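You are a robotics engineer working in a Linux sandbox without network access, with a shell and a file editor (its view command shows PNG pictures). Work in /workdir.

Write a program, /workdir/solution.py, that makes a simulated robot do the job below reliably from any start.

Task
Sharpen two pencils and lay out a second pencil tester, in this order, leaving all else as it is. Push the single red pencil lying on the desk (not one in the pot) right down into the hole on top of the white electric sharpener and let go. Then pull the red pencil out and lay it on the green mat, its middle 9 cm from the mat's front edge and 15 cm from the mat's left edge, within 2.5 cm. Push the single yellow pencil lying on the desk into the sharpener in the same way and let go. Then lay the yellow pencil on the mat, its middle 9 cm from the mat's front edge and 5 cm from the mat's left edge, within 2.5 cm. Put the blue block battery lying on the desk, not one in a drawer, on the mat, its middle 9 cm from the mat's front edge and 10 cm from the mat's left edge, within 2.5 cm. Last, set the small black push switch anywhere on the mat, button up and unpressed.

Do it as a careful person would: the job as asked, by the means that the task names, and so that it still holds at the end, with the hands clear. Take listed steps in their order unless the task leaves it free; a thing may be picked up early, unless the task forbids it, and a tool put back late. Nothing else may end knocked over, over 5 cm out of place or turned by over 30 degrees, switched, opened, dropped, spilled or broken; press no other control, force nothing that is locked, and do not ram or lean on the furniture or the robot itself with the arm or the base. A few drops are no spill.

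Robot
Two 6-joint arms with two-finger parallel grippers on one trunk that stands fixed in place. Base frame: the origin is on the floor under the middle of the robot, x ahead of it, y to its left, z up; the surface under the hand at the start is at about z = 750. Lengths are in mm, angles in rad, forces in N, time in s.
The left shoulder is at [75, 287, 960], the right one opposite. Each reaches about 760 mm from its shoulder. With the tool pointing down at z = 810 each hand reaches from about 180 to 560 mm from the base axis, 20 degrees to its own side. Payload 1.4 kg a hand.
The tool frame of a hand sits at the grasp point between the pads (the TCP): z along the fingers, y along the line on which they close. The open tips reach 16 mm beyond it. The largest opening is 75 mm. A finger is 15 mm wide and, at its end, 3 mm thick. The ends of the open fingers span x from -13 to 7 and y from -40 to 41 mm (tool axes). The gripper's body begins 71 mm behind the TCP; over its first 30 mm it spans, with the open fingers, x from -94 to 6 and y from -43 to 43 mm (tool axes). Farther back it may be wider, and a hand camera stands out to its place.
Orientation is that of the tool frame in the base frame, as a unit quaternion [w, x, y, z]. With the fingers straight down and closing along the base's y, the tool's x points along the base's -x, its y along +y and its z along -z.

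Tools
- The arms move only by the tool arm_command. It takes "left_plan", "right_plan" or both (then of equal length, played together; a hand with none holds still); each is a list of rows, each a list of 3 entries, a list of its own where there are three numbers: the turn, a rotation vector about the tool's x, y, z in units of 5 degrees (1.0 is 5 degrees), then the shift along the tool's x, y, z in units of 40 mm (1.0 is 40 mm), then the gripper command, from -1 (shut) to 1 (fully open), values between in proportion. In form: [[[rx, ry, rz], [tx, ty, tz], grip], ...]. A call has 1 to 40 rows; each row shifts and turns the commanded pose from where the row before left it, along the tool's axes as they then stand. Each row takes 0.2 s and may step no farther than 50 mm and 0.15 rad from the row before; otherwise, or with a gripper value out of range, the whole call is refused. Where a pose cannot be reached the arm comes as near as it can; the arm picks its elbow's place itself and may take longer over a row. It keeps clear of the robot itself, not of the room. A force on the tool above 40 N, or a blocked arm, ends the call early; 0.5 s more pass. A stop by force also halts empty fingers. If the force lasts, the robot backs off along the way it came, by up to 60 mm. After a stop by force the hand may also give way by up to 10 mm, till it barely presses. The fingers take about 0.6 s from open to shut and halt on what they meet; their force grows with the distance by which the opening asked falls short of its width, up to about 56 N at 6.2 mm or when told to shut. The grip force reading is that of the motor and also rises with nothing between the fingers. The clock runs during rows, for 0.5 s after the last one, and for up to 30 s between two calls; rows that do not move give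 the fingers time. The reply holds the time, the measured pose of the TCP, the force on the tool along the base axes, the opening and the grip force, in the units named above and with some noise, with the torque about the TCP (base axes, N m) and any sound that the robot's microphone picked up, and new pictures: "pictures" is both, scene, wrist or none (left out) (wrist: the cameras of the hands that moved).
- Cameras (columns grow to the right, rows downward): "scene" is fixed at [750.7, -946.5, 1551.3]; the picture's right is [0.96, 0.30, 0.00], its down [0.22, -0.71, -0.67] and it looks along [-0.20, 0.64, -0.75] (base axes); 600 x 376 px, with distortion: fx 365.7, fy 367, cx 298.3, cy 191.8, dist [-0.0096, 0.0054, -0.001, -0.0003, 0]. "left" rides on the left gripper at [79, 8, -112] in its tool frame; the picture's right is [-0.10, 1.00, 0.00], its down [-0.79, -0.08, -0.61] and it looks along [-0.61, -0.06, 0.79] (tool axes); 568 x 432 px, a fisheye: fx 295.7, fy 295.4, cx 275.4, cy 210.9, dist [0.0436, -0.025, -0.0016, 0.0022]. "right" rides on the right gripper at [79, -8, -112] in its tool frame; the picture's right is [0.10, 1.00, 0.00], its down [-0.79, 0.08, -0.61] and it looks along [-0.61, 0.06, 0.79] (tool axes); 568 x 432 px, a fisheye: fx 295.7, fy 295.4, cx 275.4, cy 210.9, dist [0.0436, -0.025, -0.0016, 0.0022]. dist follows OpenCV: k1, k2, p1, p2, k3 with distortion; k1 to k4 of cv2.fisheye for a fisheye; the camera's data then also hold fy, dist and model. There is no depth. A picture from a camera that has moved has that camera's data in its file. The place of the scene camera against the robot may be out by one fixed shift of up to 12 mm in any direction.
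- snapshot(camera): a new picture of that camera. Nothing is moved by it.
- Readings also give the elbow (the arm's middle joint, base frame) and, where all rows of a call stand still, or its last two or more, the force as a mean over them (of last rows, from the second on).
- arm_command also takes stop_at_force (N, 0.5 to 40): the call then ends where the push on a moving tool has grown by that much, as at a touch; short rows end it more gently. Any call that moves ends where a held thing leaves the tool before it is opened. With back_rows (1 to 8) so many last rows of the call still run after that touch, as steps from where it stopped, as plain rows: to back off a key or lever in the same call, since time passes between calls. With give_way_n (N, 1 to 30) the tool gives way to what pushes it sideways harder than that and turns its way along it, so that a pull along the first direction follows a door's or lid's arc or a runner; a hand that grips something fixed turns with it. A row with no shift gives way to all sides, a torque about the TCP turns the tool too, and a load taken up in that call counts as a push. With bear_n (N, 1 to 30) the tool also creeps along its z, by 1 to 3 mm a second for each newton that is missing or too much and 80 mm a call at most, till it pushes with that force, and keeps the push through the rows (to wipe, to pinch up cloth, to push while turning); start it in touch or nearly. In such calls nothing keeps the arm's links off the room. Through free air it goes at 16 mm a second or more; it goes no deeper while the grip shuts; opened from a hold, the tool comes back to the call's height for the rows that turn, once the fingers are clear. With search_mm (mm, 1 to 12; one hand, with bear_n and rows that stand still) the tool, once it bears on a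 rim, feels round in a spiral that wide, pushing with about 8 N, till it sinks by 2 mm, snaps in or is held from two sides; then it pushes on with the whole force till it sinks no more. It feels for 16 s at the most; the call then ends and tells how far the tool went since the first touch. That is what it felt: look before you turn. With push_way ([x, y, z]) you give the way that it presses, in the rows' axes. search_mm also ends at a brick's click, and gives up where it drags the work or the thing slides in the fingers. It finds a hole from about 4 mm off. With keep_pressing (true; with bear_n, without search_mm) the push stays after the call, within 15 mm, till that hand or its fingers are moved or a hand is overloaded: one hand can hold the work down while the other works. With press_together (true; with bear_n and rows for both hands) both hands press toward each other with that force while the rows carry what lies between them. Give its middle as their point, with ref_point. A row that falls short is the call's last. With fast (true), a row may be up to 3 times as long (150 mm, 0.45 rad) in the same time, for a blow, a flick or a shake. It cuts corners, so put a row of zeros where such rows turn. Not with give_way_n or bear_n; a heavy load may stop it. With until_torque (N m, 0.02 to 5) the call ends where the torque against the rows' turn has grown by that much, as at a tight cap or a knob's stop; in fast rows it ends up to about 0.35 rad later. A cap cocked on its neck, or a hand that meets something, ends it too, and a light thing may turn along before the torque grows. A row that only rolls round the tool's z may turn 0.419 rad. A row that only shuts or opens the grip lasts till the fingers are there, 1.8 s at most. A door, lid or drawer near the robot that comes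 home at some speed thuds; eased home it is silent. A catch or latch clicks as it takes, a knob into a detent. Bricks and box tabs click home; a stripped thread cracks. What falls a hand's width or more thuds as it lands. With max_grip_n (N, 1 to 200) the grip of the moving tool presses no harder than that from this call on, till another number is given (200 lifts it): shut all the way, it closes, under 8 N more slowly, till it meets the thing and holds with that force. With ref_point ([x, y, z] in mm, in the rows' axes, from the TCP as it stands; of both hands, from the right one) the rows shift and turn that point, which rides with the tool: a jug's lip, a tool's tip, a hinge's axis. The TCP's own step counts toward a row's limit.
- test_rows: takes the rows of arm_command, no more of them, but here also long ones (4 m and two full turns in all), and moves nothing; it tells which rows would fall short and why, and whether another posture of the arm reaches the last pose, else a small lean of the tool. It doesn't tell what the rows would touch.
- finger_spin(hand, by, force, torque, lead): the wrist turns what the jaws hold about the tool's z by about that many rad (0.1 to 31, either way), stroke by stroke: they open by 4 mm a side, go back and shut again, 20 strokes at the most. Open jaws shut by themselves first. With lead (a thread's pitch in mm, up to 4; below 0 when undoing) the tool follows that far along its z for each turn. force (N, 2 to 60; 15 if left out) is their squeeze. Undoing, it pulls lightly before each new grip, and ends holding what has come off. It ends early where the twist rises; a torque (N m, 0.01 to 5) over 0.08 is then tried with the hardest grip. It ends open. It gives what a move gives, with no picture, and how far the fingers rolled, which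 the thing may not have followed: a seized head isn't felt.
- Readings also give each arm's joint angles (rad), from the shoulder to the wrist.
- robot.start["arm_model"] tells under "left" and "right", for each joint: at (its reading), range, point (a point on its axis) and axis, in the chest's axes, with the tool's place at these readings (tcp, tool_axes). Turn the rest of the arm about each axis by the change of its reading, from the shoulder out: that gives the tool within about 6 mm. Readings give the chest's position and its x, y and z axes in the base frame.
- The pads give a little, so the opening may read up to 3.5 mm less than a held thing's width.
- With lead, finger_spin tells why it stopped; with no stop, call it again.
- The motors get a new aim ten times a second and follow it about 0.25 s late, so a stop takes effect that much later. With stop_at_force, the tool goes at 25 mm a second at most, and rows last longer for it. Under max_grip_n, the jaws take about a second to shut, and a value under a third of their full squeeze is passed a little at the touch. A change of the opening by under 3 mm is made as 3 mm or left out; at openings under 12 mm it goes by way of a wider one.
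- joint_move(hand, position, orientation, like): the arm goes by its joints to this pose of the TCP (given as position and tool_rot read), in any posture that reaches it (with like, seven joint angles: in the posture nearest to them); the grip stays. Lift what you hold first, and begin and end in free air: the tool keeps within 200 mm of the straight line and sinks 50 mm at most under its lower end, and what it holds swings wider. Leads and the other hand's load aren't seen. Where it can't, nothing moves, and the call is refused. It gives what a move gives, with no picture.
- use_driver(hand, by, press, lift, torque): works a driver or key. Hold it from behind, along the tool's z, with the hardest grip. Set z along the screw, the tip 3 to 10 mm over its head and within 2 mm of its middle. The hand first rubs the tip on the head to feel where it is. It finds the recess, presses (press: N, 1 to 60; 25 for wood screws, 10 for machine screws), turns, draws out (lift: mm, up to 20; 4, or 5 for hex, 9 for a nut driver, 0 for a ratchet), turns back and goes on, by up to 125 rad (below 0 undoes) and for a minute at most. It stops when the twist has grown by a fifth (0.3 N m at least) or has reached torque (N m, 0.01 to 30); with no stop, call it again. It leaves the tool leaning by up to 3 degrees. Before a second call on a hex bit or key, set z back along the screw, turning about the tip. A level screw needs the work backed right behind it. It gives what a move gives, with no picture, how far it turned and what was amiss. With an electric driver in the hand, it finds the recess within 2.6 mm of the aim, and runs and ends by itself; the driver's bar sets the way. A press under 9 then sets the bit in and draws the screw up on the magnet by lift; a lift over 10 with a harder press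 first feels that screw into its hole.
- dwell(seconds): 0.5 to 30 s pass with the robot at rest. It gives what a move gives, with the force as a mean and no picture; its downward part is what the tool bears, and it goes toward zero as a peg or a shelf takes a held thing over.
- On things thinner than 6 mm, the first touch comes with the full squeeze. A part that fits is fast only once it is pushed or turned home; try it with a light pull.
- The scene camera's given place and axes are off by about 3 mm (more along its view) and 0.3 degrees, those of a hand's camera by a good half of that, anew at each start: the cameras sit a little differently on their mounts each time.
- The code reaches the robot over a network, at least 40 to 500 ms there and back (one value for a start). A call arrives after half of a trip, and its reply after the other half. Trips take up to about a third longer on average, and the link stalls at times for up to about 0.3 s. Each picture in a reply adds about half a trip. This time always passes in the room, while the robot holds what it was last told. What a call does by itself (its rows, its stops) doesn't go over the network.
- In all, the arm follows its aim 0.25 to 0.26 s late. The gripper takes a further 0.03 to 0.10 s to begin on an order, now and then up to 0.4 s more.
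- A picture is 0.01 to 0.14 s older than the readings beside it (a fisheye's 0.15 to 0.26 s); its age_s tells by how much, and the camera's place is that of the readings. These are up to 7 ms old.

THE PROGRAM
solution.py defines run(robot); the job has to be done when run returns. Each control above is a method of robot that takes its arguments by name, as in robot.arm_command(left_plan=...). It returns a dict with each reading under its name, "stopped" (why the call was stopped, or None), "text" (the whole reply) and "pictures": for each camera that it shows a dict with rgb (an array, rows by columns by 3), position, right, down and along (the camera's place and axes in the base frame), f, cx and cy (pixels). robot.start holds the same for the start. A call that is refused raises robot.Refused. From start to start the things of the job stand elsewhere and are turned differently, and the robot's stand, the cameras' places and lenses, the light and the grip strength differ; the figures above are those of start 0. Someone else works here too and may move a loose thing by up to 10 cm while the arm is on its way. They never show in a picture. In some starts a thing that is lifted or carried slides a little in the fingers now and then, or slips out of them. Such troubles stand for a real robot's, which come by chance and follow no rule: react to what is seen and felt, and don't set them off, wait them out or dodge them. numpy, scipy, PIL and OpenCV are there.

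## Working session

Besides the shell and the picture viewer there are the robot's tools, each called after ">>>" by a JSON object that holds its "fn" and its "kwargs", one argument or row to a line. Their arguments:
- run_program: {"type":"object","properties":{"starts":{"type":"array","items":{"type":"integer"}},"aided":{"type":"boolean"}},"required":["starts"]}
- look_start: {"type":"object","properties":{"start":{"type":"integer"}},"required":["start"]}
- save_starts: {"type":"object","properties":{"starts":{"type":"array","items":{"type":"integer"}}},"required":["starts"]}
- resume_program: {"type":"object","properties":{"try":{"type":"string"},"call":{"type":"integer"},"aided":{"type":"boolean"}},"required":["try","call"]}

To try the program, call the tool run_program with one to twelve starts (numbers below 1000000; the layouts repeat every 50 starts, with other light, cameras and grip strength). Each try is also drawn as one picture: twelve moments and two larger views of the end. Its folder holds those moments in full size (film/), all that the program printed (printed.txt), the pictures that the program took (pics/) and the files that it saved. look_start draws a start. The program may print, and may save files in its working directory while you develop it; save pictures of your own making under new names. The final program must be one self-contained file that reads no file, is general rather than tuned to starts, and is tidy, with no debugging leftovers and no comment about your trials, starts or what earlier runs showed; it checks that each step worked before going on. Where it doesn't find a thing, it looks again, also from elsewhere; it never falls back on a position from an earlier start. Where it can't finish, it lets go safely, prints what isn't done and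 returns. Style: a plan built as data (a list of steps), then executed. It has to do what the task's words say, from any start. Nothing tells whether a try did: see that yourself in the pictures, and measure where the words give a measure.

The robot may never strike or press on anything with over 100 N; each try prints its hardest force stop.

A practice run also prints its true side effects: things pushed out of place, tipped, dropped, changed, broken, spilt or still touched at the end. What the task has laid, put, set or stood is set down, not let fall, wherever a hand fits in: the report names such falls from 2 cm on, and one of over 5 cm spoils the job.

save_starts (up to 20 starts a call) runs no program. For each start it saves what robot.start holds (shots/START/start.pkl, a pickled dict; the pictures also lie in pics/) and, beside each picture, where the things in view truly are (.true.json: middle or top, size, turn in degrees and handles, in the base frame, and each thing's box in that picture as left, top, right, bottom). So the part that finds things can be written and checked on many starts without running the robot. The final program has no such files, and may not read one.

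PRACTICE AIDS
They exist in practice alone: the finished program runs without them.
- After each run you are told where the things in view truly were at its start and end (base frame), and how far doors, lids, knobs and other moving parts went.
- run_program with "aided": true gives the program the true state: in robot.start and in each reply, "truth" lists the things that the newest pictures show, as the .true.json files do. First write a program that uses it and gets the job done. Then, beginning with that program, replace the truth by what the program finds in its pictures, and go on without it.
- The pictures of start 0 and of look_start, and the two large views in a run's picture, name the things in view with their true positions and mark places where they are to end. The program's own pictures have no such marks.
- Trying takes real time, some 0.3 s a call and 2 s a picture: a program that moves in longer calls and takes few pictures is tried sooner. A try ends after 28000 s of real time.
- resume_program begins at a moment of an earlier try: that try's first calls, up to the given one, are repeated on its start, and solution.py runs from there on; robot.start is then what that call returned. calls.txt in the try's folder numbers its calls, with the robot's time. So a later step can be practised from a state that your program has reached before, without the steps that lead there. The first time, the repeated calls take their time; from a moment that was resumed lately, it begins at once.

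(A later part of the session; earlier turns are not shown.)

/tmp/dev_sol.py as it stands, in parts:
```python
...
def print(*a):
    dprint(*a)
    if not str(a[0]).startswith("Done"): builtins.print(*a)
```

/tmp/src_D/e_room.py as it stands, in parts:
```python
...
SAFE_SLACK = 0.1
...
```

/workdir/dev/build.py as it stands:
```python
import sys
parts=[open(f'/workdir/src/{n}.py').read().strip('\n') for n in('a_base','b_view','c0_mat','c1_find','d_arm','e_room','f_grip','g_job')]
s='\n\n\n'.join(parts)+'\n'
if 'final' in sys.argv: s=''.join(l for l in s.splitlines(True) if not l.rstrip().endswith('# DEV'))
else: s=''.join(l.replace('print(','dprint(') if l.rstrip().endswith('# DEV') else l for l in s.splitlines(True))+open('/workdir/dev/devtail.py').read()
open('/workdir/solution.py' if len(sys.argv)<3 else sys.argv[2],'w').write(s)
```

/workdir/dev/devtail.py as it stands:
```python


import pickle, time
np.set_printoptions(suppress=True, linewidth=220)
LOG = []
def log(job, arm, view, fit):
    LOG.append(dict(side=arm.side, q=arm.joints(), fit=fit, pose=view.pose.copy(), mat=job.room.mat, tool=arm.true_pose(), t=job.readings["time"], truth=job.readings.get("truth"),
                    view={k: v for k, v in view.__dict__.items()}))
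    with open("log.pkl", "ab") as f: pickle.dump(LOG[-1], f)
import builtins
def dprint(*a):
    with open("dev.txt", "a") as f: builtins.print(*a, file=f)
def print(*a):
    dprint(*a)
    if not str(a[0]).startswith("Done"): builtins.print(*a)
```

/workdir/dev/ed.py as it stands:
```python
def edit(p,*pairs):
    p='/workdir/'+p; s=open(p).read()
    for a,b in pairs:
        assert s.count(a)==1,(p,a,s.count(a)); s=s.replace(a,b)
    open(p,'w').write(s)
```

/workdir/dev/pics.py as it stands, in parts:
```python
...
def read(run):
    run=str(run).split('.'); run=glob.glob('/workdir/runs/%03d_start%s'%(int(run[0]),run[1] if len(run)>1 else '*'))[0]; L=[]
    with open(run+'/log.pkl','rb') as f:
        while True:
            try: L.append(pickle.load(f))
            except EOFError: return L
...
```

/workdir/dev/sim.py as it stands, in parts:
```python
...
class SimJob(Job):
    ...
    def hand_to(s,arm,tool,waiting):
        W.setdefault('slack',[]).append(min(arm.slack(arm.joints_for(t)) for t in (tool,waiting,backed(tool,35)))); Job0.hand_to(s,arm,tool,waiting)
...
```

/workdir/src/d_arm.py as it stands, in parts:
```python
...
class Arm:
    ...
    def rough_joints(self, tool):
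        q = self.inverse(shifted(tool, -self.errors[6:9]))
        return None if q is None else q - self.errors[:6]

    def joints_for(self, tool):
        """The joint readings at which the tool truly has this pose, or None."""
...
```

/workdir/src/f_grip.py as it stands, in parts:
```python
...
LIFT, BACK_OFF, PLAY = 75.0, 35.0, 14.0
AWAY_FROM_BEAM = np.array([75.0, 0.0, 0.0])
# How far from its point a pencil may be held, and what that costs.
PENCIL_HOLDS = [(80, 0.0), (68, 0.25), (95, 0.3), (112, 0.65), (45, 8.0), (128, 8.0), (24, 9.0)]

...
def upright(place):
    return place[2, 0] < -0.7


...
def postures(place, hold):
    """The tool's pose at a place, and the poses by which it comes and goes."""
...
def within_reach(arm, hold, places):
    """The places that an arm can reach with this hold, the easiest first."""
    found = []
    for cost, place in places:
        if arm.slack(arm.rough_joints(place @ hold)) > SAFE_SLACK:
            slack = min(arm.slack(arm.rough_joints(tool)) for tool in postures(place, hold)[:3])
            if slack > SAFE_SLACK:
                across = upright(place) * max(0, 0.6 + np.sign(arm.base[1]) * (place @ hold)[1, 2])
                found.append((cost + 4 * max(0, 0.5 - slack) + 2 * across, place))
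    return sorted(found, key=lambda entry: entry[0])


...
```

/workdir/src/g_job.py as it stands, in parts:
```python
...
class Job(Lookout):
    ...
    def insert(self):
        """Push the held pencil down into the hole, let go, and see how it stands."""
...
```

```bash
cd /workdir && cat src/e_room.py && ls && ls tries 2>/dev/null | tail -30; sed -n 1,80p dev/sim.py
```

```text
# ---------------------------------------------------------------- room to move

# Balls (x, y, z, radius) that cover a finger, y counted from its pad, and the rest of the hand.
FINGER_BALLS = np.array([[2, 0, 9, 8], [-5, -4, -9, 17], [-15, -6, -33, 29], [-3, 16, -55, 16],
                         [-46, 2, -56, 26], [-87, 15, -62, 15]], float)
HAND_BALLS = np.array([[-71, 22, -84, 26], [-71, -22, -84, 26], [-18, 20, -86, 24], [-18, -20, -86, 24],
                       [-44, 0, -125, 42], [40, 0, -114, 15], [84, 0, -121, 24]], float)
BEAM = ([-80, -425, 790], [162, 425, 860])
MAST_PLACE, MAST_RADIUS = np.array([-45.0, 0.0]), 45.0
# In the mat's frame: the back of the desk with cabinet and lamp, and the glassware on the left.
KEEP_OUT = [([235, -2000, -100], [2000, 2000, 2000]), ([-120, 465, -100], [2000, 2000, 200])]
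SAFE_SLACK = 0.1


def arm_balls(arm, q, opening, load, errors):
    """Balls over the hand, its load and the wrist, and balls over the two long links."""
    shoulder, elbow, pitch, wrist = arm.chain(q + errors[:6])[0] + errors[6:9]
    tool = arm.true_pose(q, errors)
    fingers = (FINGER_BALLS + [0, opening / 2, 0, 0])[:, None] * [[1, 1, 1, 1], [1, -1, 1, 1]]
    hand = np.vstack([*fingers, HAND_BALLS, *load])
    outward = unit(np.cross(wrist - pitch, level(arm.sign * q[0] + np.pi / 2)))
    joints = [[*wrist, 45], [*(wrist + 55 * outward), 40], [*pitch, 48]]
    links = [[*(a + part * (b - a)), 48] for a, b in ((shoulder, elbow), (elbow, pitch))
             for part in (0, 0.25, 0.5, 0.75)]
    return np.vstack([np.c_[apply(tool, hand[:, :3]), hand[:, 3]], joints]), np.array(links)


def ball_gap(a, b):
    return (np.linalg.norm(a[:, None, :3] - b[None, :, :3], axis=2) - a[:, None, 3] - b[None, :, 3]).min()


def sight_gap(eye, target, balls):
    """How far the balls stay from a line of sight."""
    return ball_gap(np.c_[np.linspace(eye, target + 30 * unit(eye - target), 14), np.zeros(14)], balls)


class Room:
    """What an arm has to keep clear of, and ways round it."""

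    def __init__(self, mat, arms):
        self.mat, self.arms, self.places = mat, arms, {}
        self.hole = self.standing = None
        self.troubled = []
        self.dice = np.random.default_rng(0)

    def other(self, arm):
        return next(a for a in self.arms if a is not arm)

    def ground(self, point):
        """The height of the mat or desk under a point."""
        x, y, _ = undo(self.mat, point)
        return MAT_Z if 0 < x < MAT_DEPTH and -MAT_WIDTH < y < 0 else DESK_Z

    def origin(self):
        """Where the cameras place the base frame's origin: on the whole, the readings are right about the hands."""
        return sum(arm.offset for arm in self.arms) / 2

    def beam_front(self):
        """The x of the front of the beam that carries the arms."""
        return BEAM[1][0] + self.origin()[0]

    def beam_gap(self, start, end):
        return box_distance(np.linspace(start, end, 30) - self.origin(), *BEAM).min()

    def balls_of(self, arm):
        """Balls over an arm and what it holds, and over a pencil that stands in the sharpener."""
        balls = [*arm_balls(arm, arm.joints(), arm.opening, arm.load, arm.errors)]
        if self.standing:
            axis = -self.places[self.standing][:3, 0] if self.standing in self.places else UP
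            balls.append(np.c_[self.hole + np.outer(np.arange(10, 120, 20), axis), np.zeros(6)])
        return np.vstack(balls)

    def clearances(self, arm, q, opening, load=(), others=None, floor=None):
        """The gaps between the arm and each other thing; with no floor, fingers may come down to the desk."""
        hand, links = arm_balls(arm, q, opening, load, arm.errors)
        at, radius = hand[:, :3], hand[:, 3]
        gaps = [box_distance(undo(self.mat, at), *box) for box in KEEP_OUT]
        # The robot guards its body by its readings, so the hand has to clear it by those as well.
        for own in (at - self.origin(), arm_balls(arm, q, opening, load, 0 * arm.errors)[0][:, :3]):
            gaps += [box_distance(own, *BEAM), np.linalg.norm(own[:, :2] - MAST_PLACE, axis=1) - MAST_RADIUS]
        if self.hole is None:
            gaps.append(at[:, 2] - HOLE_Z)
        else:
            out = np.linalg.norm(at[:, :2] - self.hole[:2], axis=1)
            gaps += [box_distance(np.c_[out, at[:, 2]], [-99, 0], [SHARPENER_RADIUS, HOLE_Z - 40]),
                     box_distance(np.c_[out, at[:, 2]], [-99, 0], [20, HOLE_Z - 16]) - 16]
        low = at[:, 2] - radius - floor if floor else (at[:, 2] - radius - MAT_Z - 20)[6:]
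        apart = np.inf if others is None else ball_gap(np.vstack([hand, links]), others) - 15
        return np.r_[(gaps - radius).min(axis=1), ball_gap(hand[:-3], links[:4]), apart, low.min()]

    def way(self, arm, goal):
        """Joint vectors that lead to the goal through free air, or None."""
        others, start = self.balls_of(self.other(arm)), arm.joints()

        def gaps(q):
            return self.clearances(arm, q, arm.opening, arm.load, others, MAT_Z + 35)

        def free(a, b):
            steps = np.linspace(a, b, int(abs(b - a).max() / 0.08) + 3)[1:]
            return all(np.all(gaps(q) > needed) for q in self.dice.permutation(steps))

        needed = np.minimum(np.minimum(gaps(start), gaps(goal)) - 1.5, 12)
        if gaps(goal)[:-1].min() < 0:
            return None
        if free(start, goal):
            return [goal]
        for spread in np.linspace(0.1, 0.8, 250):
            via = (start + goal) / 2 + spread * self.dice.normal(size=6)
            if arm.slack(via) > SAFE_SLACK and gaps(via).min() > 15 and free(start, via) and free(via, goal):
                return [via, goal]
        return None

    def viewpoints(self, arm, target, distance, elevation):
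        """Bearings and postures from which the hand's camera sees the target above its fingers, the best first."""
        found, now, others = [], arm.joints(), self.balls_of(self.other(arm))
        for side, up, far, roll in itertools.product(
                np.radians(np.arange(0, 360, 15)), np.radians(elevation + np.array([-12, 0, 15])),
                distance * np.array([1, 1.25, 1.55, 1.9]), np.radians(np.arange(0, 360, 45))):
            back = np.cos(up) * level(side) + np.sin(up) * UP
            under = unit(np.cross(back, np.cross(level(side), UP)))
            rotation = np.c_[under, np.cross(-back, under), -back] @ turn(UP * roll) @ turn([0, 0.3, 0])
            eye = target + far * back
            q = arm.rough_joints(pose_with(rotation, arm.mount[:3, 3], eye))
            if arm.slack(q) > 2 * SAFE_SLACK:
                cost = 2 * far / distance + abs(up - np.radians(elevation)) + 0.15 * abs(q - now).max()
                found.append((cost + 0.5 * max(0, 0.5 - arm.slack(q)), side, eye, q))
        for _, side, eye, q in sorted(found, key=lambda entry: entry[0]):
            if (sight_gap(eye, target, others) > 8 and self.beam_gap(eye, target) > 12
                    and self.clearances(arm, q, FULL_OPENING, (), others, MAT_Z + 50).min() > 15):
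                yield side, q


__pycache__
dev
dev.txt
pics
runs
shots
solution.py
src
start0
# whole job with ideal moves and perception, plus moves and drops: sim.py SEED P_MOVE P_DROP [starts]
import sys,time,os,traceback,io,contextlib; sys.path.insert(0,'/workdir/dev')
import common, multiprocessing as mp
os.system('python3 /workdir/dev/build.py final /tmp/sim%d.py'%os.getpid()); exec(open('/tmp/sim%d.py'%os.getpid()).read())
cv2.setNumThreads(1); np.set_printoptions(suppress=True,linewidth=250,precision=1)
seed=int(sys.argv[1]); PM=float(sys.argv[2]); PD=float(sys.argv[3]); W={}
def true_of(name):
    h=W['held']
    return h[1].true_pose()@h[2] if h and h[0]==name else W[name]
def visible(view,p):
    px=view.project(p); return 20<px[0]<548 and 15<px[1]<(400 if abs(px[0]-284)>170 else 290) and np.linalg.norm(p-view.pose[:3,3])<480
def locate(view,thing,plane,reach,spread=0):
    if thing is HOLE: f=pose(plane[:3,:3],W['hole'])
    else:
        f=true_of(thing.name)
        if f[2,3]>775: return .1,plane
        f=raised(shifted(f,-thing.pencil*CONE/2*f[:3,0]),thing.level-thing.height/2)
    return (1.,f) if abs(undo(plane,f[:3,3])[:2]).max()<reach and visible(view,f[:3,3]) else (.1,plane)
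def cone_evidence(view,thing,frame): return .3
def triangulate(views,thing,expected,sides=2):
    f=true_of(thing.name)
    if np.linalg.norm(f[:3,3]-expected[:3,3])>40 or len(views)<sides: return None
    return frame_along(f[:3,0],expected[:3,2],f[:3,3])
def shades(view,grid,cell):
    m=undo(W['M'],grid); bare=box_distance(m[...,:2],[105,-270],[290,-205])>0
    for t in LOOSE: c=np.array([t.length,t.width])/2; bare&=box_distance(undo(true_of(t.name),grid)[...,:2],-c,c)>0
    return dict(bare=bare*1.)
def flat(t,p,yaw):
    x,y,_=undo(W['M'],p); return pose(turn(UP*yaw),[p[0],p[1],(753 if 0<x<450 and -600<y<0 else 750)+t.height/2])
def free(t,f):
    pts=apply(f,np.linspace(-t.tip,t.tip,15))
    if np.linalg.norm(pts[:,:2]-W['hole'][:2],axis=1).min()<55 or f[0,3]<(160 if t is SWITCH else 200) or pts[:,0].min()<(140 if t is SWITCH else 170): return False
    return all(box_distance(undo(true_of(o.name),pts),-np.array([o.length,o.width,o.height])/2,np.array([o.length,o.width,o.height])/2).min()>t.width/2+1 for o in LOOSE if o is not t)
def scatter(t,f,far,twist,rng):
    for k in range(400):
        g=flat(t,f[:3,3]+level(rng.random()*6.3)*far*rng.random()*(1+k/50),bearing(f[:3,0])+rng.normal()*twist)
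        if free(t,g): return g
class SimArm(Arm):
    def joints(s): return s.aim if hasattr(s,'aim') else Arm.joints(s)
    def width(s):
        h=W.get('held'); return h[3] if h and h[1] is s else getattr(s,'opening',75)
    def play(s,aims,step=0,rest=0):
        h=W['held']; rng=W['rng']; W['n']+=1
        if aims: s.aim=np.array(aims[-1])
        if h and h[1] is s:
            t=[t for t in LOOSE if t.name==h[0]][0]; f=true_of(h[0]); drop=f[2,3]>800 and W['drops'] and rng.random()<.04
            if s.opening>h[3] or drop:
                W['held']=None
                if upright(f) and np.linalg.norm((apply(f,t.tip)-W['hole'])[:2])<4 and apply(f,t.tip)[2]<845: W[h[0]]=frame_along(-UP,level(0),W['hole']+(t.length/2-37)*UP); W['sharp'].append(h[0][0])
                elif f[2,3]>775: W[h[0]]=scatter(t,f,50,2 if upright(f) else .3,rng); W['ev'].append('drop %s %s'%(h[0][:3],undo(W['M'],W[h[0]][:3,3])[:2].round())); W['drops']-=1
                else: W[h[0]]=flat(t,f[:3,3],bearing(f[:3,0]))
        elif s.opening==0 and not aims:
            for t in LOOSE:
                c=np.array([t.length,t.width,t.height])/2
                if box_distance(undo(W[t.name],apply(s.true_pose(),[0,0,12])),-c,c)<4+3*(t is SWITCH): W['held']=(t.name,s,np.linalg.inv(s.true_pose())@W[t.name],t.width-.5)
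        elif aims and W['moves']:
            for t in LOOSE:
                d=np.linalg.norm(apply(s.true_pose(),FINGERTIP)-W[t.name][:3,3])
                if s.opening<70 and 40<d<100 and W[t.name][2,3]<775 and rng.random()<.3 and undo(W['M'],W[t.name][:3,3])[0]<0:
                    W[t.name]=scatter(t,W[t.name],100,.25,rng); W['moves']-=1; W['ev'].append('move %s %s'%(t.name[:3],W[t.name][:2,3].round())); break
    def follow(s,path,step=0): s.play(path)
    def sweep(s,path): s.play(path)
    def press_down(s,goal,overshoots=()): s.glide(goal); return 0
Arm0=Arm
class R:
    class Refused(Exception): pass
    def dwell(s,seconds): return {}
class SimJob(Job):
    def __init__(s,r):
        Job0.__init__(s,r); s.arms=[SimArm(r,a.side,s.readings) for a in s.arms]; rng=W['rng']
        for a in s.arms:
            a.errors[3:6]=rng.normal(size=3)*.04; q0=a.joints()
            a.errors[:3]=least_squares(lambda x:(a.true_pose(q0,np.r_[x,a.errors[3:]])-a.chain(q0)[1])[:3,3],np.zeros(3)).x; a.errors[6:9]=rng.normal(size=3)*4
    def hand_to(s,arm,tool,waiting):
        W.setdefault('slack',[]).append(min(arm.slack(arm.joints_for(t)) for t in (tool,waiting,backed(tool,35)))); Job0.hand_to(s,arm,tool,waiting)
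    def rake(s,thing,middle):
        try: RAKE(s,thing,middle)
        except Trouble as e: W['ev'].append('%s@%s'%(s.grip and s.grip.arm.side,traceback.extract_tb(e.__traceback__)[1].lineno)); raise
        W[thing.name]=flat(thing,s.last_seen[thing],1.); W['ev'].append('rake %s %d'%(s.grip.arm.side,apply(s.grip.hold,FINGERTIP)[0]))
    def free_from_beam(s,thing):
```

```bash
cd /workdir && sed -n 80,140p dev/sim.py; ls runs | tail -40 | tr '\n' ' '; d=$(ls -d runs/058*11140*); ls $d; head -c 1500 $d/calls.txt; grep -rh "upright" runs/*/dev.txt 2>/dev/null | awk '{print $2}' | sort -n | awk '{a[NR]=$1} END{print NR, a[1], a[2], a[3], a[4], a[5], a[int(NR*.1)], a[int(NR*.25)], a[int(NR*.5)]}'
```

```text
    def free_from_beam(s,thing):
        if os.environ.get('BEAM'): W['ev'].append('beam %s'%W[thing.name][:2,3].round())
        Job0.free_from_beam(s,thing)
    def take_lying(s,grip):
        return s.push(grip.thing) or Job0.take_lying(s,grip)
    def draw_out(s,thing,*a):
        return s.push(thing) or Job0.draw_out(s,thing,*a)
    def push(s,t):
        if t is SWITCH and os.environ.get('BEAM') and not W.get('pushed') and W[t.name][0,3]<250:
            W['pushed']=1
            for k in range(50):
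                p=np.array([W['rng'].uniform(138,156),W[t.name][1,3]+W['rng'].uniform(-70,70),753])
                if undo(W['M'],p)[0]>-305: W[t.name]=flat(t,p,1.); s.lose(t,'moved')
    def find_the_mat(s): s.room=Room(W['M'],s.arms)
    def look(s,arm,picture=None):
        v=View.__new__(View); v.__dict__.update(W['v'].__dict__); v.pose=arm.true_pose()@arm.mount; arm.sightings.append(0); W['looks']+=1; return v
RAKE=Job.rake_out; Job0=Job; Job=SimJob; Job.rake_out=SimJob.rake
def one(s):
    rng=np.random.default_rng(seed*100+s); r=R(); r.start=common.load(s); T=common.truth(s); a=np.radians(T['mat']['yaw']+90)
    W.clear(); W.update(rng=rng,held=None,n=0,looks=0,ev=[],sharp=[],moves=int(rng.random()<PM),drops=int(rng.random()<PD),v=View(r.start['pictures']['left']),hole=np.r_[T['hole']['top'][:2],847.],
        M=pose(turn(UP*a),np.r_[T['mat']['centre'][:2],753]-225*level(a)+300*level(a+np.pi/2)))
    for k,t in dict(red=RED,yellow=YELLOW,battery=BATTERY,switch=SWITCH).items(): W[t.name]=flat(t,np.array(T[k]['centre']),np.radians(T[k]['yaw']+90*(k=='battery')))
    out=io.StringIO(); t0=time.time()
    with contextlib.redirect_stdout(out):
        try: run(r)
        except Exception: print('CRASH',traceback.format_exc()[-600:].replace('\n',' / '))
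    at={t:undo(W['M'],true_of(t.name)[:3,3]) for t in LOOSE}
    ok=all(np.hypot(at[t][0]-90,at[t][1]+y)<20 for t,y in((RED,150),(BATTERY,100),(YELLOW,50))) and at[SWITCH][0]>0 and at[SWITCH][1]<0 and set(W['sharp'])=={'r','y'} and not W['held']
    tr=[l.replace('Trouble: the ','') for l in out.getvalue().split('\n') if l and not l.startswith('Done')]
    return ok,s,'%s %d looks %d %.0fs %s | %s'%('ok' if ok else 'FAIL',s,W['looks'],time.time()-t0,W['ev'],'; '.join('%dx %s'%(tr.count(l),l[:400 if l.startswith('CRASH') else 70]) for l in dict.fromkeys(tr))),len(tr),W.get('slack',[1])
if __name__=='__main__':
    S=list(map(int,sys.argv[4:])) or range(50); n=0
    with mp.Pool(2) as p:
        A=[]
        for ok,s,txt,k,sl in p.imap(one,S):
            A.append((s,round(min(sl),2),len(sl)))
            n+=ok
            if not ok or k>(PM>0)+(PD>0) or len(S)<8 or os.environ.get("BEAM"): print(txt,flush=True)
    print(n,'of',len(S)); print(' '.join('%d:%.2f/%d'%a for a in sorted(A,key=lambda a:a[1])))
051_start7525 051_start7620 051_start7735 051_start7838 051_start7933 051_start8046 051_start8112 052_start7216 052_start7838 053_start7838 054_start10013 054_start10147 054_start9038 054_start9112 054_start9228 054_start9336 054_start9405 054_start9539 054_start9602 054_start9717 054_start9824 054_start9901 055_start9336 056_start9717 057_start9336 057_start9717 058_start11016 058_start11140 058_start11225 058_start11335 058_start11436 058_start11517 058_start11609 058_start11707 058_start11820 058_start11938 058_start12044 058_start12129 059_start11140 060_start11140 calls.txt
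film
film.png
pics
printed.txt
solution.py
1 2.5 s arm_command
2 5.8 s arm_command
3 5.9 s snapshot
4 11.8 s arm_command
5 12.0 s snapshot
6 17.2 s arm_command
7 17.4 s snapshot
8 23.9 s arm_command
9 27.7 s arm_command
10 27.9 s snapshot
11 31.7 s arm_command
12 31.9 s snapshot
13 36.2 s arm_command
14 36.4 s snapshot
15 42.0 s arm_command
16 42.2 s snapshot
17 45.0 s arm_command
18 45.2 s snapshot
19 49.1 s arm_command
20 49.3 s snapshot
21 51.4 s arm_command
22 51.6 s snapshot
23 55.4 s arm_command
24 60.1 s arm_command
25 65.1 s arm_command
26 65.2 s snapshot
27 68.2 s arm_command
28 68.4 s snapshot
29 70.2 s arm_command
30 71.9 s arm_command
31 73.2 s arm_command
32 74.1 s arm_command
33 75.4 s arm_command
34 77.4 s arm_command
35 82.3 s arm_command
36 82.5 s snapshot
37 89.2 s arm_command
38 89.4 s snapshot
39 93.7 s arm_command
40 93.9 s snapshot
41 96.9 s arm_command
42 98.0 s arm_command
43 98.2 s snapshot
44 100.4 s arm_command
45 101.5 s arm_command
46 102.6 s arm_command
47 103.7 s arm_command
48 104.8 s arm_command
49 105.0 s snapshot
50 107.7 s arm_command
51 109.2 s arm_command
52 110.7 s arm_command
53 112.2 s arm_command
54 113.5 s arm_command
55 114.4 s arm_command
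56 115.7 s arm_command
57 117.4 s arm_command
58 121.1 s dwell
59 121.3 s snapshot
60 122.0 s snapshot
61 127.7 s arm_command
62 133.3 s arm_command
63 142.9 s arm_command
64 143.8 s arm_command
65 144.0 s snapshot
66 146.2 s arm_command
67 149.8 s arm_command
68 151.1 s arm_command
69 151.3 s snapshot
70 153.8 s arm_command
71 154.9 s arm118 0.09 0.09 0.09 0.1 0.1 0.12 0.23 0.37
```

```bash
cd /workdir && cp -r src /tmp/src_E && python3 - <<'E'
s=open('dev/sim.py').read()
if 'elb' not in s:
    s=s.replace("Job0.hand_to(s,arm,tool,waiting)","W.setdefault('elb',[]).append((tool[2,2]>-.6,min(arm.joints_for(t)[2] for t in (tool,waiting)))); Job0.hand_to(s,arm,tool,waiting)")
    s=s.replace("len(tr),W.get('slack',[1])","len(tr),(W.get('slack',[1]),W.get('elb',[]))")
    s=s.replace("A.append((s,round(min(sl),2),len(sl)))","sl,el=sl; A.append((s,round(min(sl),2),len(sl))); print('elbow',s,len(sl),'up',[round(e,2) for u,e in el if u],'low',round(min(e for u,e in el if not u),2),flush=True)")
    open('dev/sim.py','w').write(s)
E
nproc; (timeout 570 python3 dev/sim.py 1 0 0 $(seq 0 24) > /tmp/simA.txt 2>&1 &) ; timeout 570 python3 dev/sim.py 1 0 0 $(seq 25 49) > /tmp/simB.txt 2>&1; sleep 5; cat /tmp/simA.txt /tmp/simB.txt | sed 's/np.float64//g' | tr -d '()'
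```

```text
2
elbow 0 12 up [1.81, 1.71, 1.43, 1.42] low 0.86
elbow 1 12 up [1.17, 1.73, 2.48, 1.73] low 0.92
elbow 2 12 up [1.09, 1.09, 1.09, 1.1] low 0.86
elbow 3 12 up [1.43, 1.63, 1.63, 1.4] low 0.78
elbow 4 14 up [1.06, 1.45, 1.45, 1.01] low 0.63
elbow 5 12 up [1.93, 1.74, 1.43, 1.45] low 0.92
elbow 6 12 up [1.67, 1.63, 1.41, 1.65] low 0.71
elbow 7 13 up [1.1, 1.29, 1.47, 1.06] low 0.66
elbow 8 12 up [1.86, 1.71, 2.36, 1.75] low 0.68
elbow 9 12 up [2.36, 2.15, 2.66, 2.15] low 1.23
elbow 10 12 up [1.8, 1.36, 1.49, 1.41] low 0.85
elbow 11 12 up [1.53, 1.41, 2.23, 1.41] low 0.66
elbow 12 12 up [2.28, 1.7, 1.69, 1.45] low 0.82
elbow 13 12 up [2.26, 1.7, 1.55, 1.41] low 0.78
elbow 14 13 up [1.64, 1.6, 1.42, 1.63] low 0.8
elbow 15 12 up [1.45, 1.47, 1.09, 1.49] low 0.83
elbow 16 13 up [2.34, 1.69, 1.54, 1.41] low 0.86
elbow 17 12 up [1.22, 1.22, 1.22, 1.22] low 0.95
elbow 18 12 up [1.48, 1.49, 2.36, 1.48] low 0.88
elbow 19 12 up [1.18, 1.14, 2.07, 1.17] low 0.76
elbow 20 13 up [1.47, 1.48, 2.35, 1.5] low 0.86
elbow 21 12 up [1.41, 1.35, 1.36, 1.35] low 0.59
elbow 22 12 up [1.45, 1.58, 1.72, 1.42] low 0.72
elbow 23 14 up [1.13, 1.45, 1.44, 1.08] low 0.85
elbow 24 12 up [1.15, 1.51, 2.06, 1.15] low 0.83
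25 of 25
21:0.10/12 1:0.11/12 5:0.11/12 13:0.11/12 16:0.11/13 12:0.13/12 4:0.14/14 8:0.15/12 2:0.16/12 9:0.16/12 7:0.17/13 11:0.17/12 17:0.18/12 24:0.20/12 19:0.21/12 0:0.22/12 6:0.22/12 15:0.22/12 22:0.23/12 10:0.25/12 18:0.28/12 20:0.28/13 3:0.29/12 14:0.31/13 23:0.36/14
elbow 25 13 up [1.7, 1.6, 1.32, 1.63] low 0.8
elbow 26 12 up [1.7, 1.59, 1.32, 1.62] low 0.71
elbow 27 12 up [1.8, 1.7, 1.39, 1.41] low 0.84
elbow 28 12 up [1.36, 1.13, 1.32, 1.3] low 0.63
elbow 29 12 up [1.15, 1.12, 2.06, 1.15] low 0.79
elbow 30 12 up [1.46, 1.34, 2.12, 1.34] low 0.59
elbow 31 12 up [1.37, 1.33, 1.23, 1.33] low 0.59
elbow 32 12 up [1.4, 1.7, 1.69, 1.3] low 0.83
elbow 33 12 up [1.41, 0.69, 1.72, 1.39] low 0.83
elbow 34 12 up [1.49, 1.5, 2.37, 1.53] low 0.87
elbow 35 13 up [1.12, 1.5, 2.05, 1.52] low 0.77
elbow 36 12 up [1.03, 1.04, 1.99, 1.04] low 0.69
elbow 37 12 up [1.41, 1.28, 1.18, 1.28] low 0.63
elbow 38 12 up [1.46, 1.71, 1.7, 1.38] low 0.71
elbow 39 12 up [1.16, 1.39, 1.16, 1.16] low 0.91
elbow 40 13 up [1.43, 1.56, 1.55, 1.37] low 0.72
elbow 41 12 up [1.18, 1.15, 2.08, 1.18] low 0.79
elbow 42 12 up [1.46, 1.46, 2.36, 1.5] low 0.81
elbow 43 14 up [1.08, 1.43, 1.42, 1.04] low 0.77
elbow 44 12 up [1.73, 1.63, 1.48, 1.68] low 0.85
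elbow 45 12 up [1.64, 1.55, 1.53, 1.57] low 0.71
elbow 46 12 up [1.15, 1.16, 1.15, 1.16] low 0.93
elbow 47 12 up [1.52, 1.53, 2.38, 1.55] low 0.87
elbow 48 12 up [1.06, 1.52, 1.51, 1.01] low 0.71
elbow 49 12 up [1.71, 1.44, 1.44, 1.63] low 0.93
25 of 25
30:0.10/12 31:0.10/12 33:0.10/12 32:0.11/12 28:0.14/12 37:0.14/12 26:0.15/12 38:0.15/12 40:0.15/13 39:0.18/12 36:0.20/12 43:0.20/14 49:0.21/12 27:0.22/12 29:0.22/12 41:0.22/12 42:0.22/12 44:0.22/12 45:0.22/12 48:0.22/12 46:0.25/12 25:0.26/13 35:0.26/13 34:0.27/12 47:0.27/12
```

```bash
cd /workdir && python3 - <<'E'
import sys; sys.path.insert(0,'dev')
from ed import edit
edit('src/f_grip.py',
('''        if arm.slack(arm.rough_joints(place @ hold)) > SAFE_SLACK:
            slack = min(arm.slack(arm.rough_joints(tool)) for tool in postures(place, hold)[:3])
            if slack > SAFE_SLACK:
                across = upright(place) * max(0, 0.6 + np.sign(arm.base[1]) * (place @ hold)[1, 2])
                found.append((cost + 4 * max(0, 0.5 - slack) + 2 * across, place))
''','''        q = arm.rough_joints(place @ hold)
        if arm.slack(q) > SAFE_SLACK:
            slack = min(arm.slack(arm.rough_joints(tool)) for tool in postures(place, hold)[:3])
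            if slack > SAFE_SLACK:
                across = max(0, 0.6 + np.sign(arm.base[1]) * (place @ hold)[1, 2])
                stretched = max(0, STEADY_ELBOW - q[2])
                found.append((cost + 4 * max(0, 0.5 - slack) + upright(place) * (2 * across + 20 * stretched), place))
'''),
('''AWAY_FROM_BEAM = np.array([75.0, 0.0, 0.0])
''','''AWAY_FROM_BEAM = np.array([75.0, 0.0, 0.0])
STEADY_ELBOW = 1.0  # a straighter arm holds its height too poorly for work just over the sharpener
'''))
E
python3 dev/build.py; (timeout 575 python3 dev/sim.py 1 0 0 $(seq 0 24) > /tmp/simA.txt 2>&1 &) ; timeout 570 python3 dev/sim.py 1 0 0 $(seq 25 49) > /tmp/simB.txt 2>&1; sleep 5; cat /tmp/simA.txt /tmp/simB.txt | sed 's/np.float64//g' | tr -d '()' | awk '!/^elbow/ || $2==33 || $2==40 || $3>12'
```

```text
elbow 4 14 up [1.06, 1.45, 1.45, 1.01] low 0.63
elbow 7 13 up [1.1, 1.29, 1.47, 1.06] low 0.66
elbow 14 13 up [1.64, 1.6, 1.42, 1.63] low 0.8
elbow 16 13 up [2.34, 1.69, 1.54, 1.41] low 0.86
elbow 20 13 up [1.47, 1.48, 2.35, 1.5] low 0.86
elbow 23 14 up [1.13, 1.45, 1.44, 1.08] low 0.85
25 of 25
21:0.10/12 1:0.11/12 5:0.11/12 13:0.11/12 16:0.11/13 12:0.13/12 4:0.14/14 8:0.15/12 2:0.16/12 9:0.16/12 7:0.17/13 11:0.17/12 17:0.18/12 24:0.20/12 19:0.21/12 0:0.22/12 6:0.22/12 15:0.22/12 22:0.23/12 10:0.25/12 18:0.28/12 20:0.28/13 3:0.29/12 14:0.31/13 23:0.36/14
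elbow 25 13 up [1.7, 1.6, 1.32, 1.63] low 0.8
elbow 33 12 up [1.41, 1.63, 1.72, 1.39] low 0.83
elbow 35 13 up [1.12, 1.5, 2.05, 1.52] low 0.77
elbow 40 13 up [1.43, 1.56, 1.55, 1.37] low 0.72
elbow 43 14 up [1.08, 1.43, 1.42, 1.04] low 0.77
25 of 25
30:0.10/12 31:0.10/12 32:0.11/12 28:0.14/12 37:0.14/12 26:0.15/12 38:0.15/12 40:0.15/13 39:0.18/12 36:0.20/12 43:0.20/14 49:0.21/12 27:0.22/12 29:0.22/12 41:0.22/12 42:0.22/12 44:0.22/12 45:0.22/12 48:0.22/12 46:0.25/12 25:0.26/13 35:0.26/13 34:0.27/12 47:0.27/12 33:0.29/12
```

```bash
cd /workdir && python3 dev/build.py final && cp solution.py /tmp/final_F.py && awk 'length>120' solution.py; grep -c DEV solution.py; diff /tmp/final_E.py solution.py; python3 -m pyflakes solution.py 2>&1 | head
```

```text
0
816a817
> STEADY_ELBOW = 1.0  # a straighter arm holds its height too poorly for work just over the sharpener
908c909,910
<         if arm.slack(arm.rough_joints(place @ hold)) > SAFE_SLACK:
---
>         q = arm.rough_joints(place @ hold)
>         if arm.slack(q) > SAFE_SLACK:
911,912c913,915
<                 across = upright(place) * max(0, 0.6 + np.sign(arm.base[1]) * (place @ hold)[1, 2])
<                 found.append((cost + 4 * max(0, 0.5 - slack) + 2 * across, place))
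---
>                 across = max(0, 0.6 + np.sign(arm.base[1]) * (place @ hold)[1, 2])
>                 stretched = max(0, STEADY_ELBOW - q[2])
>                 found.append((cost + 4 * max(0, 0.5 - slack) + upright(place) * (2 * across + 20 * stretched), place))
python3.13: No module named pyflakes
```

>>> {"fn": "run_program", "kwargs": {
  "starts": [11140]
}}

```text
start 11140: the program ran to its end; ended at 396 s after 207 calls; force stops 0; side effects: none; picture: runs/061_start11140/film.png
truly, at the start (base frame, mm): blunt pencil middle [349.0, -54.0, 753.0], turned 0.0 degrees; sharpener hole top [490.0, 120.0, 810.0], turned -90.0 degrees; craft mat middle [666.0, -350.0, 751.0], turned -90.0 degrees; blunt pencil middle [332.0, 24.0, 753.0], turned 180.0 degrees; block battery middle [374.0, -150.0, 759.0], turned -90.0 degrees; push switch middle [206.0, -204.0, 753.0], turned -114.0 degrees; electric pencil sharpener middle [490.0, 120.0, 798.0], turned -90.0 degrees; shavings drawer middle [475.0, 120.0, 764.0], slid to 0.0 (shut 0.0, open 48.0); beech block middle [403.0, 261.0, 754.0], turned -103.0 degrees; acrylic bar middle [437.0, 244.0, 752.0], turned -88.0 degrees; steel bar middle [471.0, 268.0, 752.0], turned -96.0 degrees; copper strip middle [505.0, 250.0, 751.0], turned -81.0 degrees; glued pencil middle [627.0, -268.0, 762.0], turned 9.0 degrees; glued pencil middle [631.0, -302.0, 762.0], turned 9.0 degrees; release card middle [501.0, -530.0, 753.0], turned -87.0 degrees; taped battery middle [644.0, -282.0, 762.0], turned -81.0 degrees
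truly, at the end (base frame, mm): blunt pencil middle [529.0, -200.0, 756.0], turned 180.0 degrees; sharpener hole top [489.0, 120.0, 810.0], turned -90.0 degrees; craft mat middle [666.0, -350.0, 751.0], turned -90.0 degrees; blunt pencil middle [531.0, -98.0, 756.0], turned 0.0 degrees; block battery middle [531.0, -152.0, 762.0], turned -90.0 degrees; push switch middle [479.0, -251.0, 756.0], turned -180.0 degrees; tester button middle [267.0, 500.0, 777.0], slid to -0.0 (shut 0.0, open 2.0); finished pencil tester middle [272.0, 500.0, 762.0], turned -90.0 degrees; beech block middle [403.0, 261.0, 754.0], turned -103.0 degrees; glass test dish middle [445.0, 370.0, 765.0], turned -90.0 degrees; water beaker middle [440.0, 475.0, 796.0], turned -90.0 degrees; acrylic bar middle [437.0, 244.0, 752.0], turned -88.0 degrees; steel bar middle [471.0, 268.0, 752.0], turned -96.0 degrees; copper strip middle [505.0, 250.0, 751.0], turned -81.0 degrees; roll of clear tape middle [420.0, 565.0, 759.0], turned -90.0 degrees; electric pencil sharpener middle [489.0, 120.0, 798.0], turned -90.0 degrees
truly, parts that move: shavings drawer slides from 0 (shut) to 48 (open) mm: 0 at the start, 0 to 0 on the way, 0 at the end; push switch button slides from 0 (shut) to 2 (open) mm: -0 at the start, -0 to -0 on the way, -0 at the end; tester button slides from 0 (shut) to 2 (open) mm: -0 at the start, -0 to -0 on the way, -0 at the end; top right parts cabinet drawer slides from 0 (shut) to 125 (open) mm: 0 at the start, 0 to 0 on the way, 0 at the end; sharpener power switch turns from -10 (shut) to 10 (open) degrees: 10 at the start, 10 to 10 on the way, 10 at the end
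Done: look over the desk
Done: push the red pencil into the sharpener
Done: lay the red pencil on the mat
Done: push the yellow pencil into the sharpener
Done: lay the yellow pencil on the mat
Done: put the battery on the mat
Done: set the push switch on the mat
Done: check the layout
```

>>> {"fn": "run_program", "kwargs": {
  "starts": [13040,13133,13212,13307,13404,13538,13621,13730,13809,13943,14023,14148]
}}

```text
start 13040: the program ran to its end; ended at 400 s after 214 calls; force stops 0; side effects: none; picture: runs/062_start13040/film.png
truly, at the start (base frame, mm): blunt pencil middle [349.0, -54.0, 753.0], turned 0.0 degrees; sharpener hole top [490.0, 120.0, 810.0], turned -90.0 degrees; craft mat middle [666.0, -350.0, 751.0], turned -90.0 degrees; blunt pencil middle [332.0, 24.0, 753.0], turned 180.0 degrees; block battery middle [374.0, -150.0, 759.0], turned -90.0 degrees; push switch middle [206.0, -204.0, 753.0], turned -114.0 degrees; electric pencil sharpener middle [490.0, 120.0, 798.0], turned -90.0 degrees; shavings drawer middle [475.0, 120.0, 764.0], slid to 0.0 (shut 0.0, open 48.0); beech block middle [403.0, 261.0, 754.0], turned -103.0 degrees; acrylic bar middle [437.0, 244.0, 752.0], turned -88.0 degrees; steel bar middle [471.0, 268.0, 752.0], turned -96.0 degrees; glued pencil middle [627.0, -268.0, 762.0], turned 9.0 degrees; copper strip middle [505.0, 250.0, 751.0], turned -81.0 degrees; glued pencil middle [631.0, -302.0, 762.0], turned 9.0 degrees; release card middle [501.0, -530.0, 753.0], turned -87.0 degrees; taped battery middle [644.0, -282.0, 762.0], turned -81.0 degrees
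truly, at the end (base frame, mm): blunt pencil middle [528.0, -197.0, 756.0], turned -180.0 degrees; sharpener hole top [489.0, 120.0, 810.0], turned -90.0 degrees; craft mat middle [666.0, -350.0, 751.0], turned -90.0 degrees; blunt pencil middle [532.0, -97.0, 756.0], turned 0.0 degrees; block battery middle [534.0, -149.0, 762.0], turned -90.0 degrees; push switch middle [481.0, -248.0, 756.0], turned -180.0 degrees; tester button middle [267.0, 500.0, 777.0], slid to -0.0 (shut 0.0, open 2.0); finished pencil tester middle [272.0, 500.0, 762.0], turned -90.0 degrees; beech block middle [403.0, 261.0, 754.0], turned -103.0 degrees; water beaker middle [440.0, 475.0, 796.0], turned -90.0 degrees; glass test dish middle [445.0, 370.0, 765.0], turned -90.0 degrees; acrylic bar middle [437.0, 244.0, 752.0], turned -88.0 degrees; steel bar middle [471.0, 268.0, 752.0], turned -96.0 degrees; copper strip middle [505.0, 250.0, 751.0], turned -81.0 degrees; roll of clear tape middle [420.0, 565.0, 759.0], turned -90.0 degrees; electric pencil sharpener middle [489.0, 120.0, 798.0], turned -90.0 degrees
truly, parts that move: shavings drawer slides from 0 (shut) to 48 (open) mm: 0 at the start, 0 to 0 on the way, 0 at the end; tester button slides from 0 (shut) to 2 (open) mm: -0 at the start, -0 to -0 on the way, -0 at the end; push switch button slides from 0 (shut) to 2 (open) mm: -0 at the start, -0 to -0 on the way, -0 at the end; top right parts cabinet drawer slides from 0 (shut) to 125 (open) mm: 0 at the start, 0 to 0 on the way, 0 at the end; middle right parts cabinet drawer slides from 0 (shut) to 125 (open) mm: 0 at the start, 0 to 0 on the way, 0 at the end; sharpener power switch turns from -10 (shut) to 10 (open) degrees: 10 at the start, 10 to 10 on the way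, 10 at the end
Done: look over the desk
Trouble: the red pencil has met the hole's rim
Done: push the red pencil into the sharpener
Done: lay the red pencil on the mat
Done: push the yellow pencil into the sharpener
Done: lay the yellow pencil on the mat
Done: put the battery on the mat
Done: set the push switch on the mat
Done: check the layout

start 13133: the program ran to its end; ended at 360 s after 186 calls; force stops 0; side effects: none; picture: runs/062_start13133/film.png
truly, at the start (base frame, mm): blunt pencil middle [340.0, -181.0, 753.0], turned 0.0 degrees; sharpener hole top [490.0, 120.0, 810.0], turned -90.0 degrees; craft mat middle [666.0, -350.0, 751.0], turned -90.0 degrees; blunt pencil middle [344.0, -41.0, 753.0], turned 180.0 degrees; block battery middle [374.0, -150.0, 759.0], turned -90.0 degrees; push switch middle [230.0, -16.0, 753.0], turned -65.0 degrees; push switch button middle [230.0, -16.0, 759.0], slid to -0.0 (shut 0.0, open 2.0); electric pencil sharpener middle [490.0, 120.0, 798.0], turned -90.0 degrees; shavings drawer middle [475.0, 120.0, 764.0], slid to 0.0 (shut 0.0, open 48.0); beech block middle [403.0, 261.0, 754.0], turned -103.0 degrees; acrylic bar middle [437.0, 244.0, 752.0], turned -88.0 degrees; steel bar middle [471.0, 268.0, 752.0], turned -96.0 degrees; copper strip middle [505.0, 250.0, 751.0], turned -81.0 degrees; glued pencil middle [627.0, -268.0, 762.0], turned 9.0 degrees; glued pencil middle [631.0, -302.0, 762.0], turned 9.0 degrees; wire middle [636.0, -280.0, 772.0]
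truly, at the end (base frame, mm): blunt pencil middle [532.0, -195.0, 756.0], turned -180.0 degrees; sharpener hole top [490.0, 120.0, 810.0], turned -90.0 degrees; craft mat middle [666.0, -350.0, 751.0], turned -90.0 degrees; blunt pencil middle [529.0, -105.0, 756.0], turned -1.0 degrees; block battery middle [536.0, -147.0, 762.0], turned -89.0 degrees; push switch middle [485.0, -248.0, 756.0], turned 178.0 degrees; finished pencil tester middle [272.0, 500.0, 762.0], turned -90.0 degrees; beech block middle [403.0, 261.0, 754.0], turned -103.0 degrees; glass test dish middle [445.0, 370.0, 765.0], turned -90.0 degrees; water beaker middle [440.0, 475.0, 796.0], turned -90.0 degrees; acrylic bar middle [437.0, 244.0, 752.0], turned -88.0 degrees; steel bar middle [471.0, 268.0, 752.0], turned -96.0 degrees; copper strip middle [505.0, 250.0, 751.0], turned -81.0 degrees; roll of clear tape middle [420.0, 565.0, 759.0], turned -90.0 degrees; tape strip middle [499.0, -497.0, 754.0], its own corners [[479.0, -487.0, 754.0], [479.0, -506.0, 754.0], [518.0, -507.0, 758.0], [518.0, -488.0, 758.0]], 100% lying open; electric pencil sharpener middle [490.0, 120.0, 798.0], turned -90.0 degrees
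truly, parts that move: push switch button slides from 0 (shut) to 2 (open) mm: -0 at the start, -0 to -0 on the way, -0 at the end; shavings drawer slides from 0 (shut) to 48 (open) mm: 0 at the start, 0 to 0 on the way, 0 at the end; tester button slides from 0 (shut) to 2 (open) mm: -0 at the start, -0 to -0 on the way, -0 at the end; middle right parts cabinet drawer slides from 0 (shut) to 125 (open) mm: 0 at the start, 0 to 0 on the way, 0 at the end; sharpener power switch turns from -10 (shut) to 10 (open) degrees: 10 at the start, 10 to 10 on the way, 10 at the end; lamp button slides from 0 (shut) to 3 (open) mm: -0 at the start, -0 to -0 on the way, -0 at the end; top right parts cabinet drawer slides from 0 (shut) to 125 (open) mm: 0 at the start, 0 to 0 on the way, 0 at the end
Done: look over the desk
Done: push the red pencil into the sharpener
Done: lay the red pencil on the mat
Done: push the yellow pencil into the sharpener
Done: lay the yellow pencil on the mat
Done: put the battery on the mat
Done: set the push switch on the mat
Done: check the layout

start 13212: the program ran to its end; ended at 346 s after 175 calls; force stops 0; side effects: none; picture: runs/062_start13212/film.png
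truly, at the start (base frame, mm): blunt pencil middle [328.0, -99.0, 753.0], turned 0.0 degrees; sharpener hole top [490.0, 120.0, 810.0], turned -90.0 degrees; craft mat middle [666.0, -350.0, 751.0], turned -90.0 degrees; blunt pencil middle [355.0, -29.0, 753.0], turned 180.0 degrees; block battery middle [374.0, -150.0, 759.0], turned -90.0 degrees; push switch middle [348.0, -231.0, 753.0], turned -145.0 degrees; electric pencil sharpener middle [490.0, 120.0, 798.0], turned -90.0 degrees; shavings drawer middle [475.0, 120.0, 764.0], slid to 0.0 (shut 0.0, open 48.0); beech block middle [403.0, 261.0, 754.0], turned -103.0 degrees; acrylic bar middle [437.0, 244.0, 752.0], turned -88.0 degrees; glued pencil middle [627.0, -268.0, 762.0], turned 9.0 degrees; steel bar middle [471.0, 268.0, 752.0], turned -96.0 degrees; glued pencil middle [631.0, -302.0, 762.0], turned 9.0 degrees; copper strip middle [505.0, 250.0, 751.0], turned -81.0 degrees; taped battery middle [644.0, -282.0, 762.0], turned -81.0 degrees; release card middle [501.0, -530.0, 753.0], turned -87.0 degrees
truly, at the end (base frame, mm): blunt pencil middle [537.0, -198.0, 756.0], turned 158.0 degrees; sharpener hole top [490.0, 120.0, 810.0], turned -90.0 degrees; craft mat middle [666.0, -350.0, 751.0], turned -90.0 degrees; blunt pencil middle [527.0, -101.0, 756.0], turned -2.0 degrees; block battery middle [534.0, -148.0, 762.0], turned -90.0 degrees; push switch middle [480.0, -228.0, 756.0], turned -180.0 degrees; finished pencil tester middle [272.0, 500.0, 762.0], turned -90.0 degrees; beech block middle [403.0, 261.0, 754.0], turned -103.0 degrees; glass test dish middle [445.0, 370.0, 765.0], turned -90.0 degrees; water beaker middle [440.0, 475.0, 796.0], turned -90.0 degrees;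 acrylic bar middle [437.0, 244.0, 752.0], turned -88.0 degrees; steel bar middle [471.0, 268.0, 752.0], turned -96.0 degrees; push switch button middle [480.0, -228.0, 762.0], slid to -0.0 (shut 0.0, open 2.0); copper strip middle [505.0, 250.0, 751.0], turned -81.0 degrees; roll of clear tape middle [420.0, 565.0, 759.0], turned -90.0 degrees; tape strip middle [499.0, -497.0, 754.0], its own corners [[479.0, -487.0, 754.0], [479.0, -506.0, 754.0], [518.0, -507.0, 758.0], [518.0, -488.0, 758.0]], 100% lying open
truly, parts that move: shavings drawer slides from 0 (shut) to 48 (open) mm: 0 at the start, 0 to 0 on the way, 0 at the end; push switch button slides from 0 (shut) to 2 (open) mm: -0 at the start, -0 to -0 on the way, -0 at the end; lamp button slides from 0 (shut) to 3 (open) mm: -0 at the start, -0 to -0 on the way, -0 at the end; tester button slides from 0 (shut) to 2 (open) mm: -0 at the start, -0 to -0 on the way, -0 at the end; top right parts cabinet drawer slides from 0 (shut) to 125 (open) mm: 0 at the start, 0 to 0 on the way, 0 at the end; middle right parts cabinet drawer slides from 0 (shut) to 125 (open) mm: 0 at the start, 0 to 0 on the way, 0 at the end; sharpener power switch turns from -10 (shut) to 10 (open) degrees: 10 at the start, 10 to 10 on the way, 10 at the end
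Done: look over the desk
Done: push the red pencil into the sharpener
Done: lay the red pencil on the mat
Done: push the yellow pencil into the sharpener
Done: lay the yellow pencil on the mat
Done: put the battery on the mat
Done: set the push switch on the mat
Done: check the layout

start 13307: the program ran to its end; ended at 406 s after 218 calls; force stops 0; side effects: none; picture: runs/062_start13307/film.png
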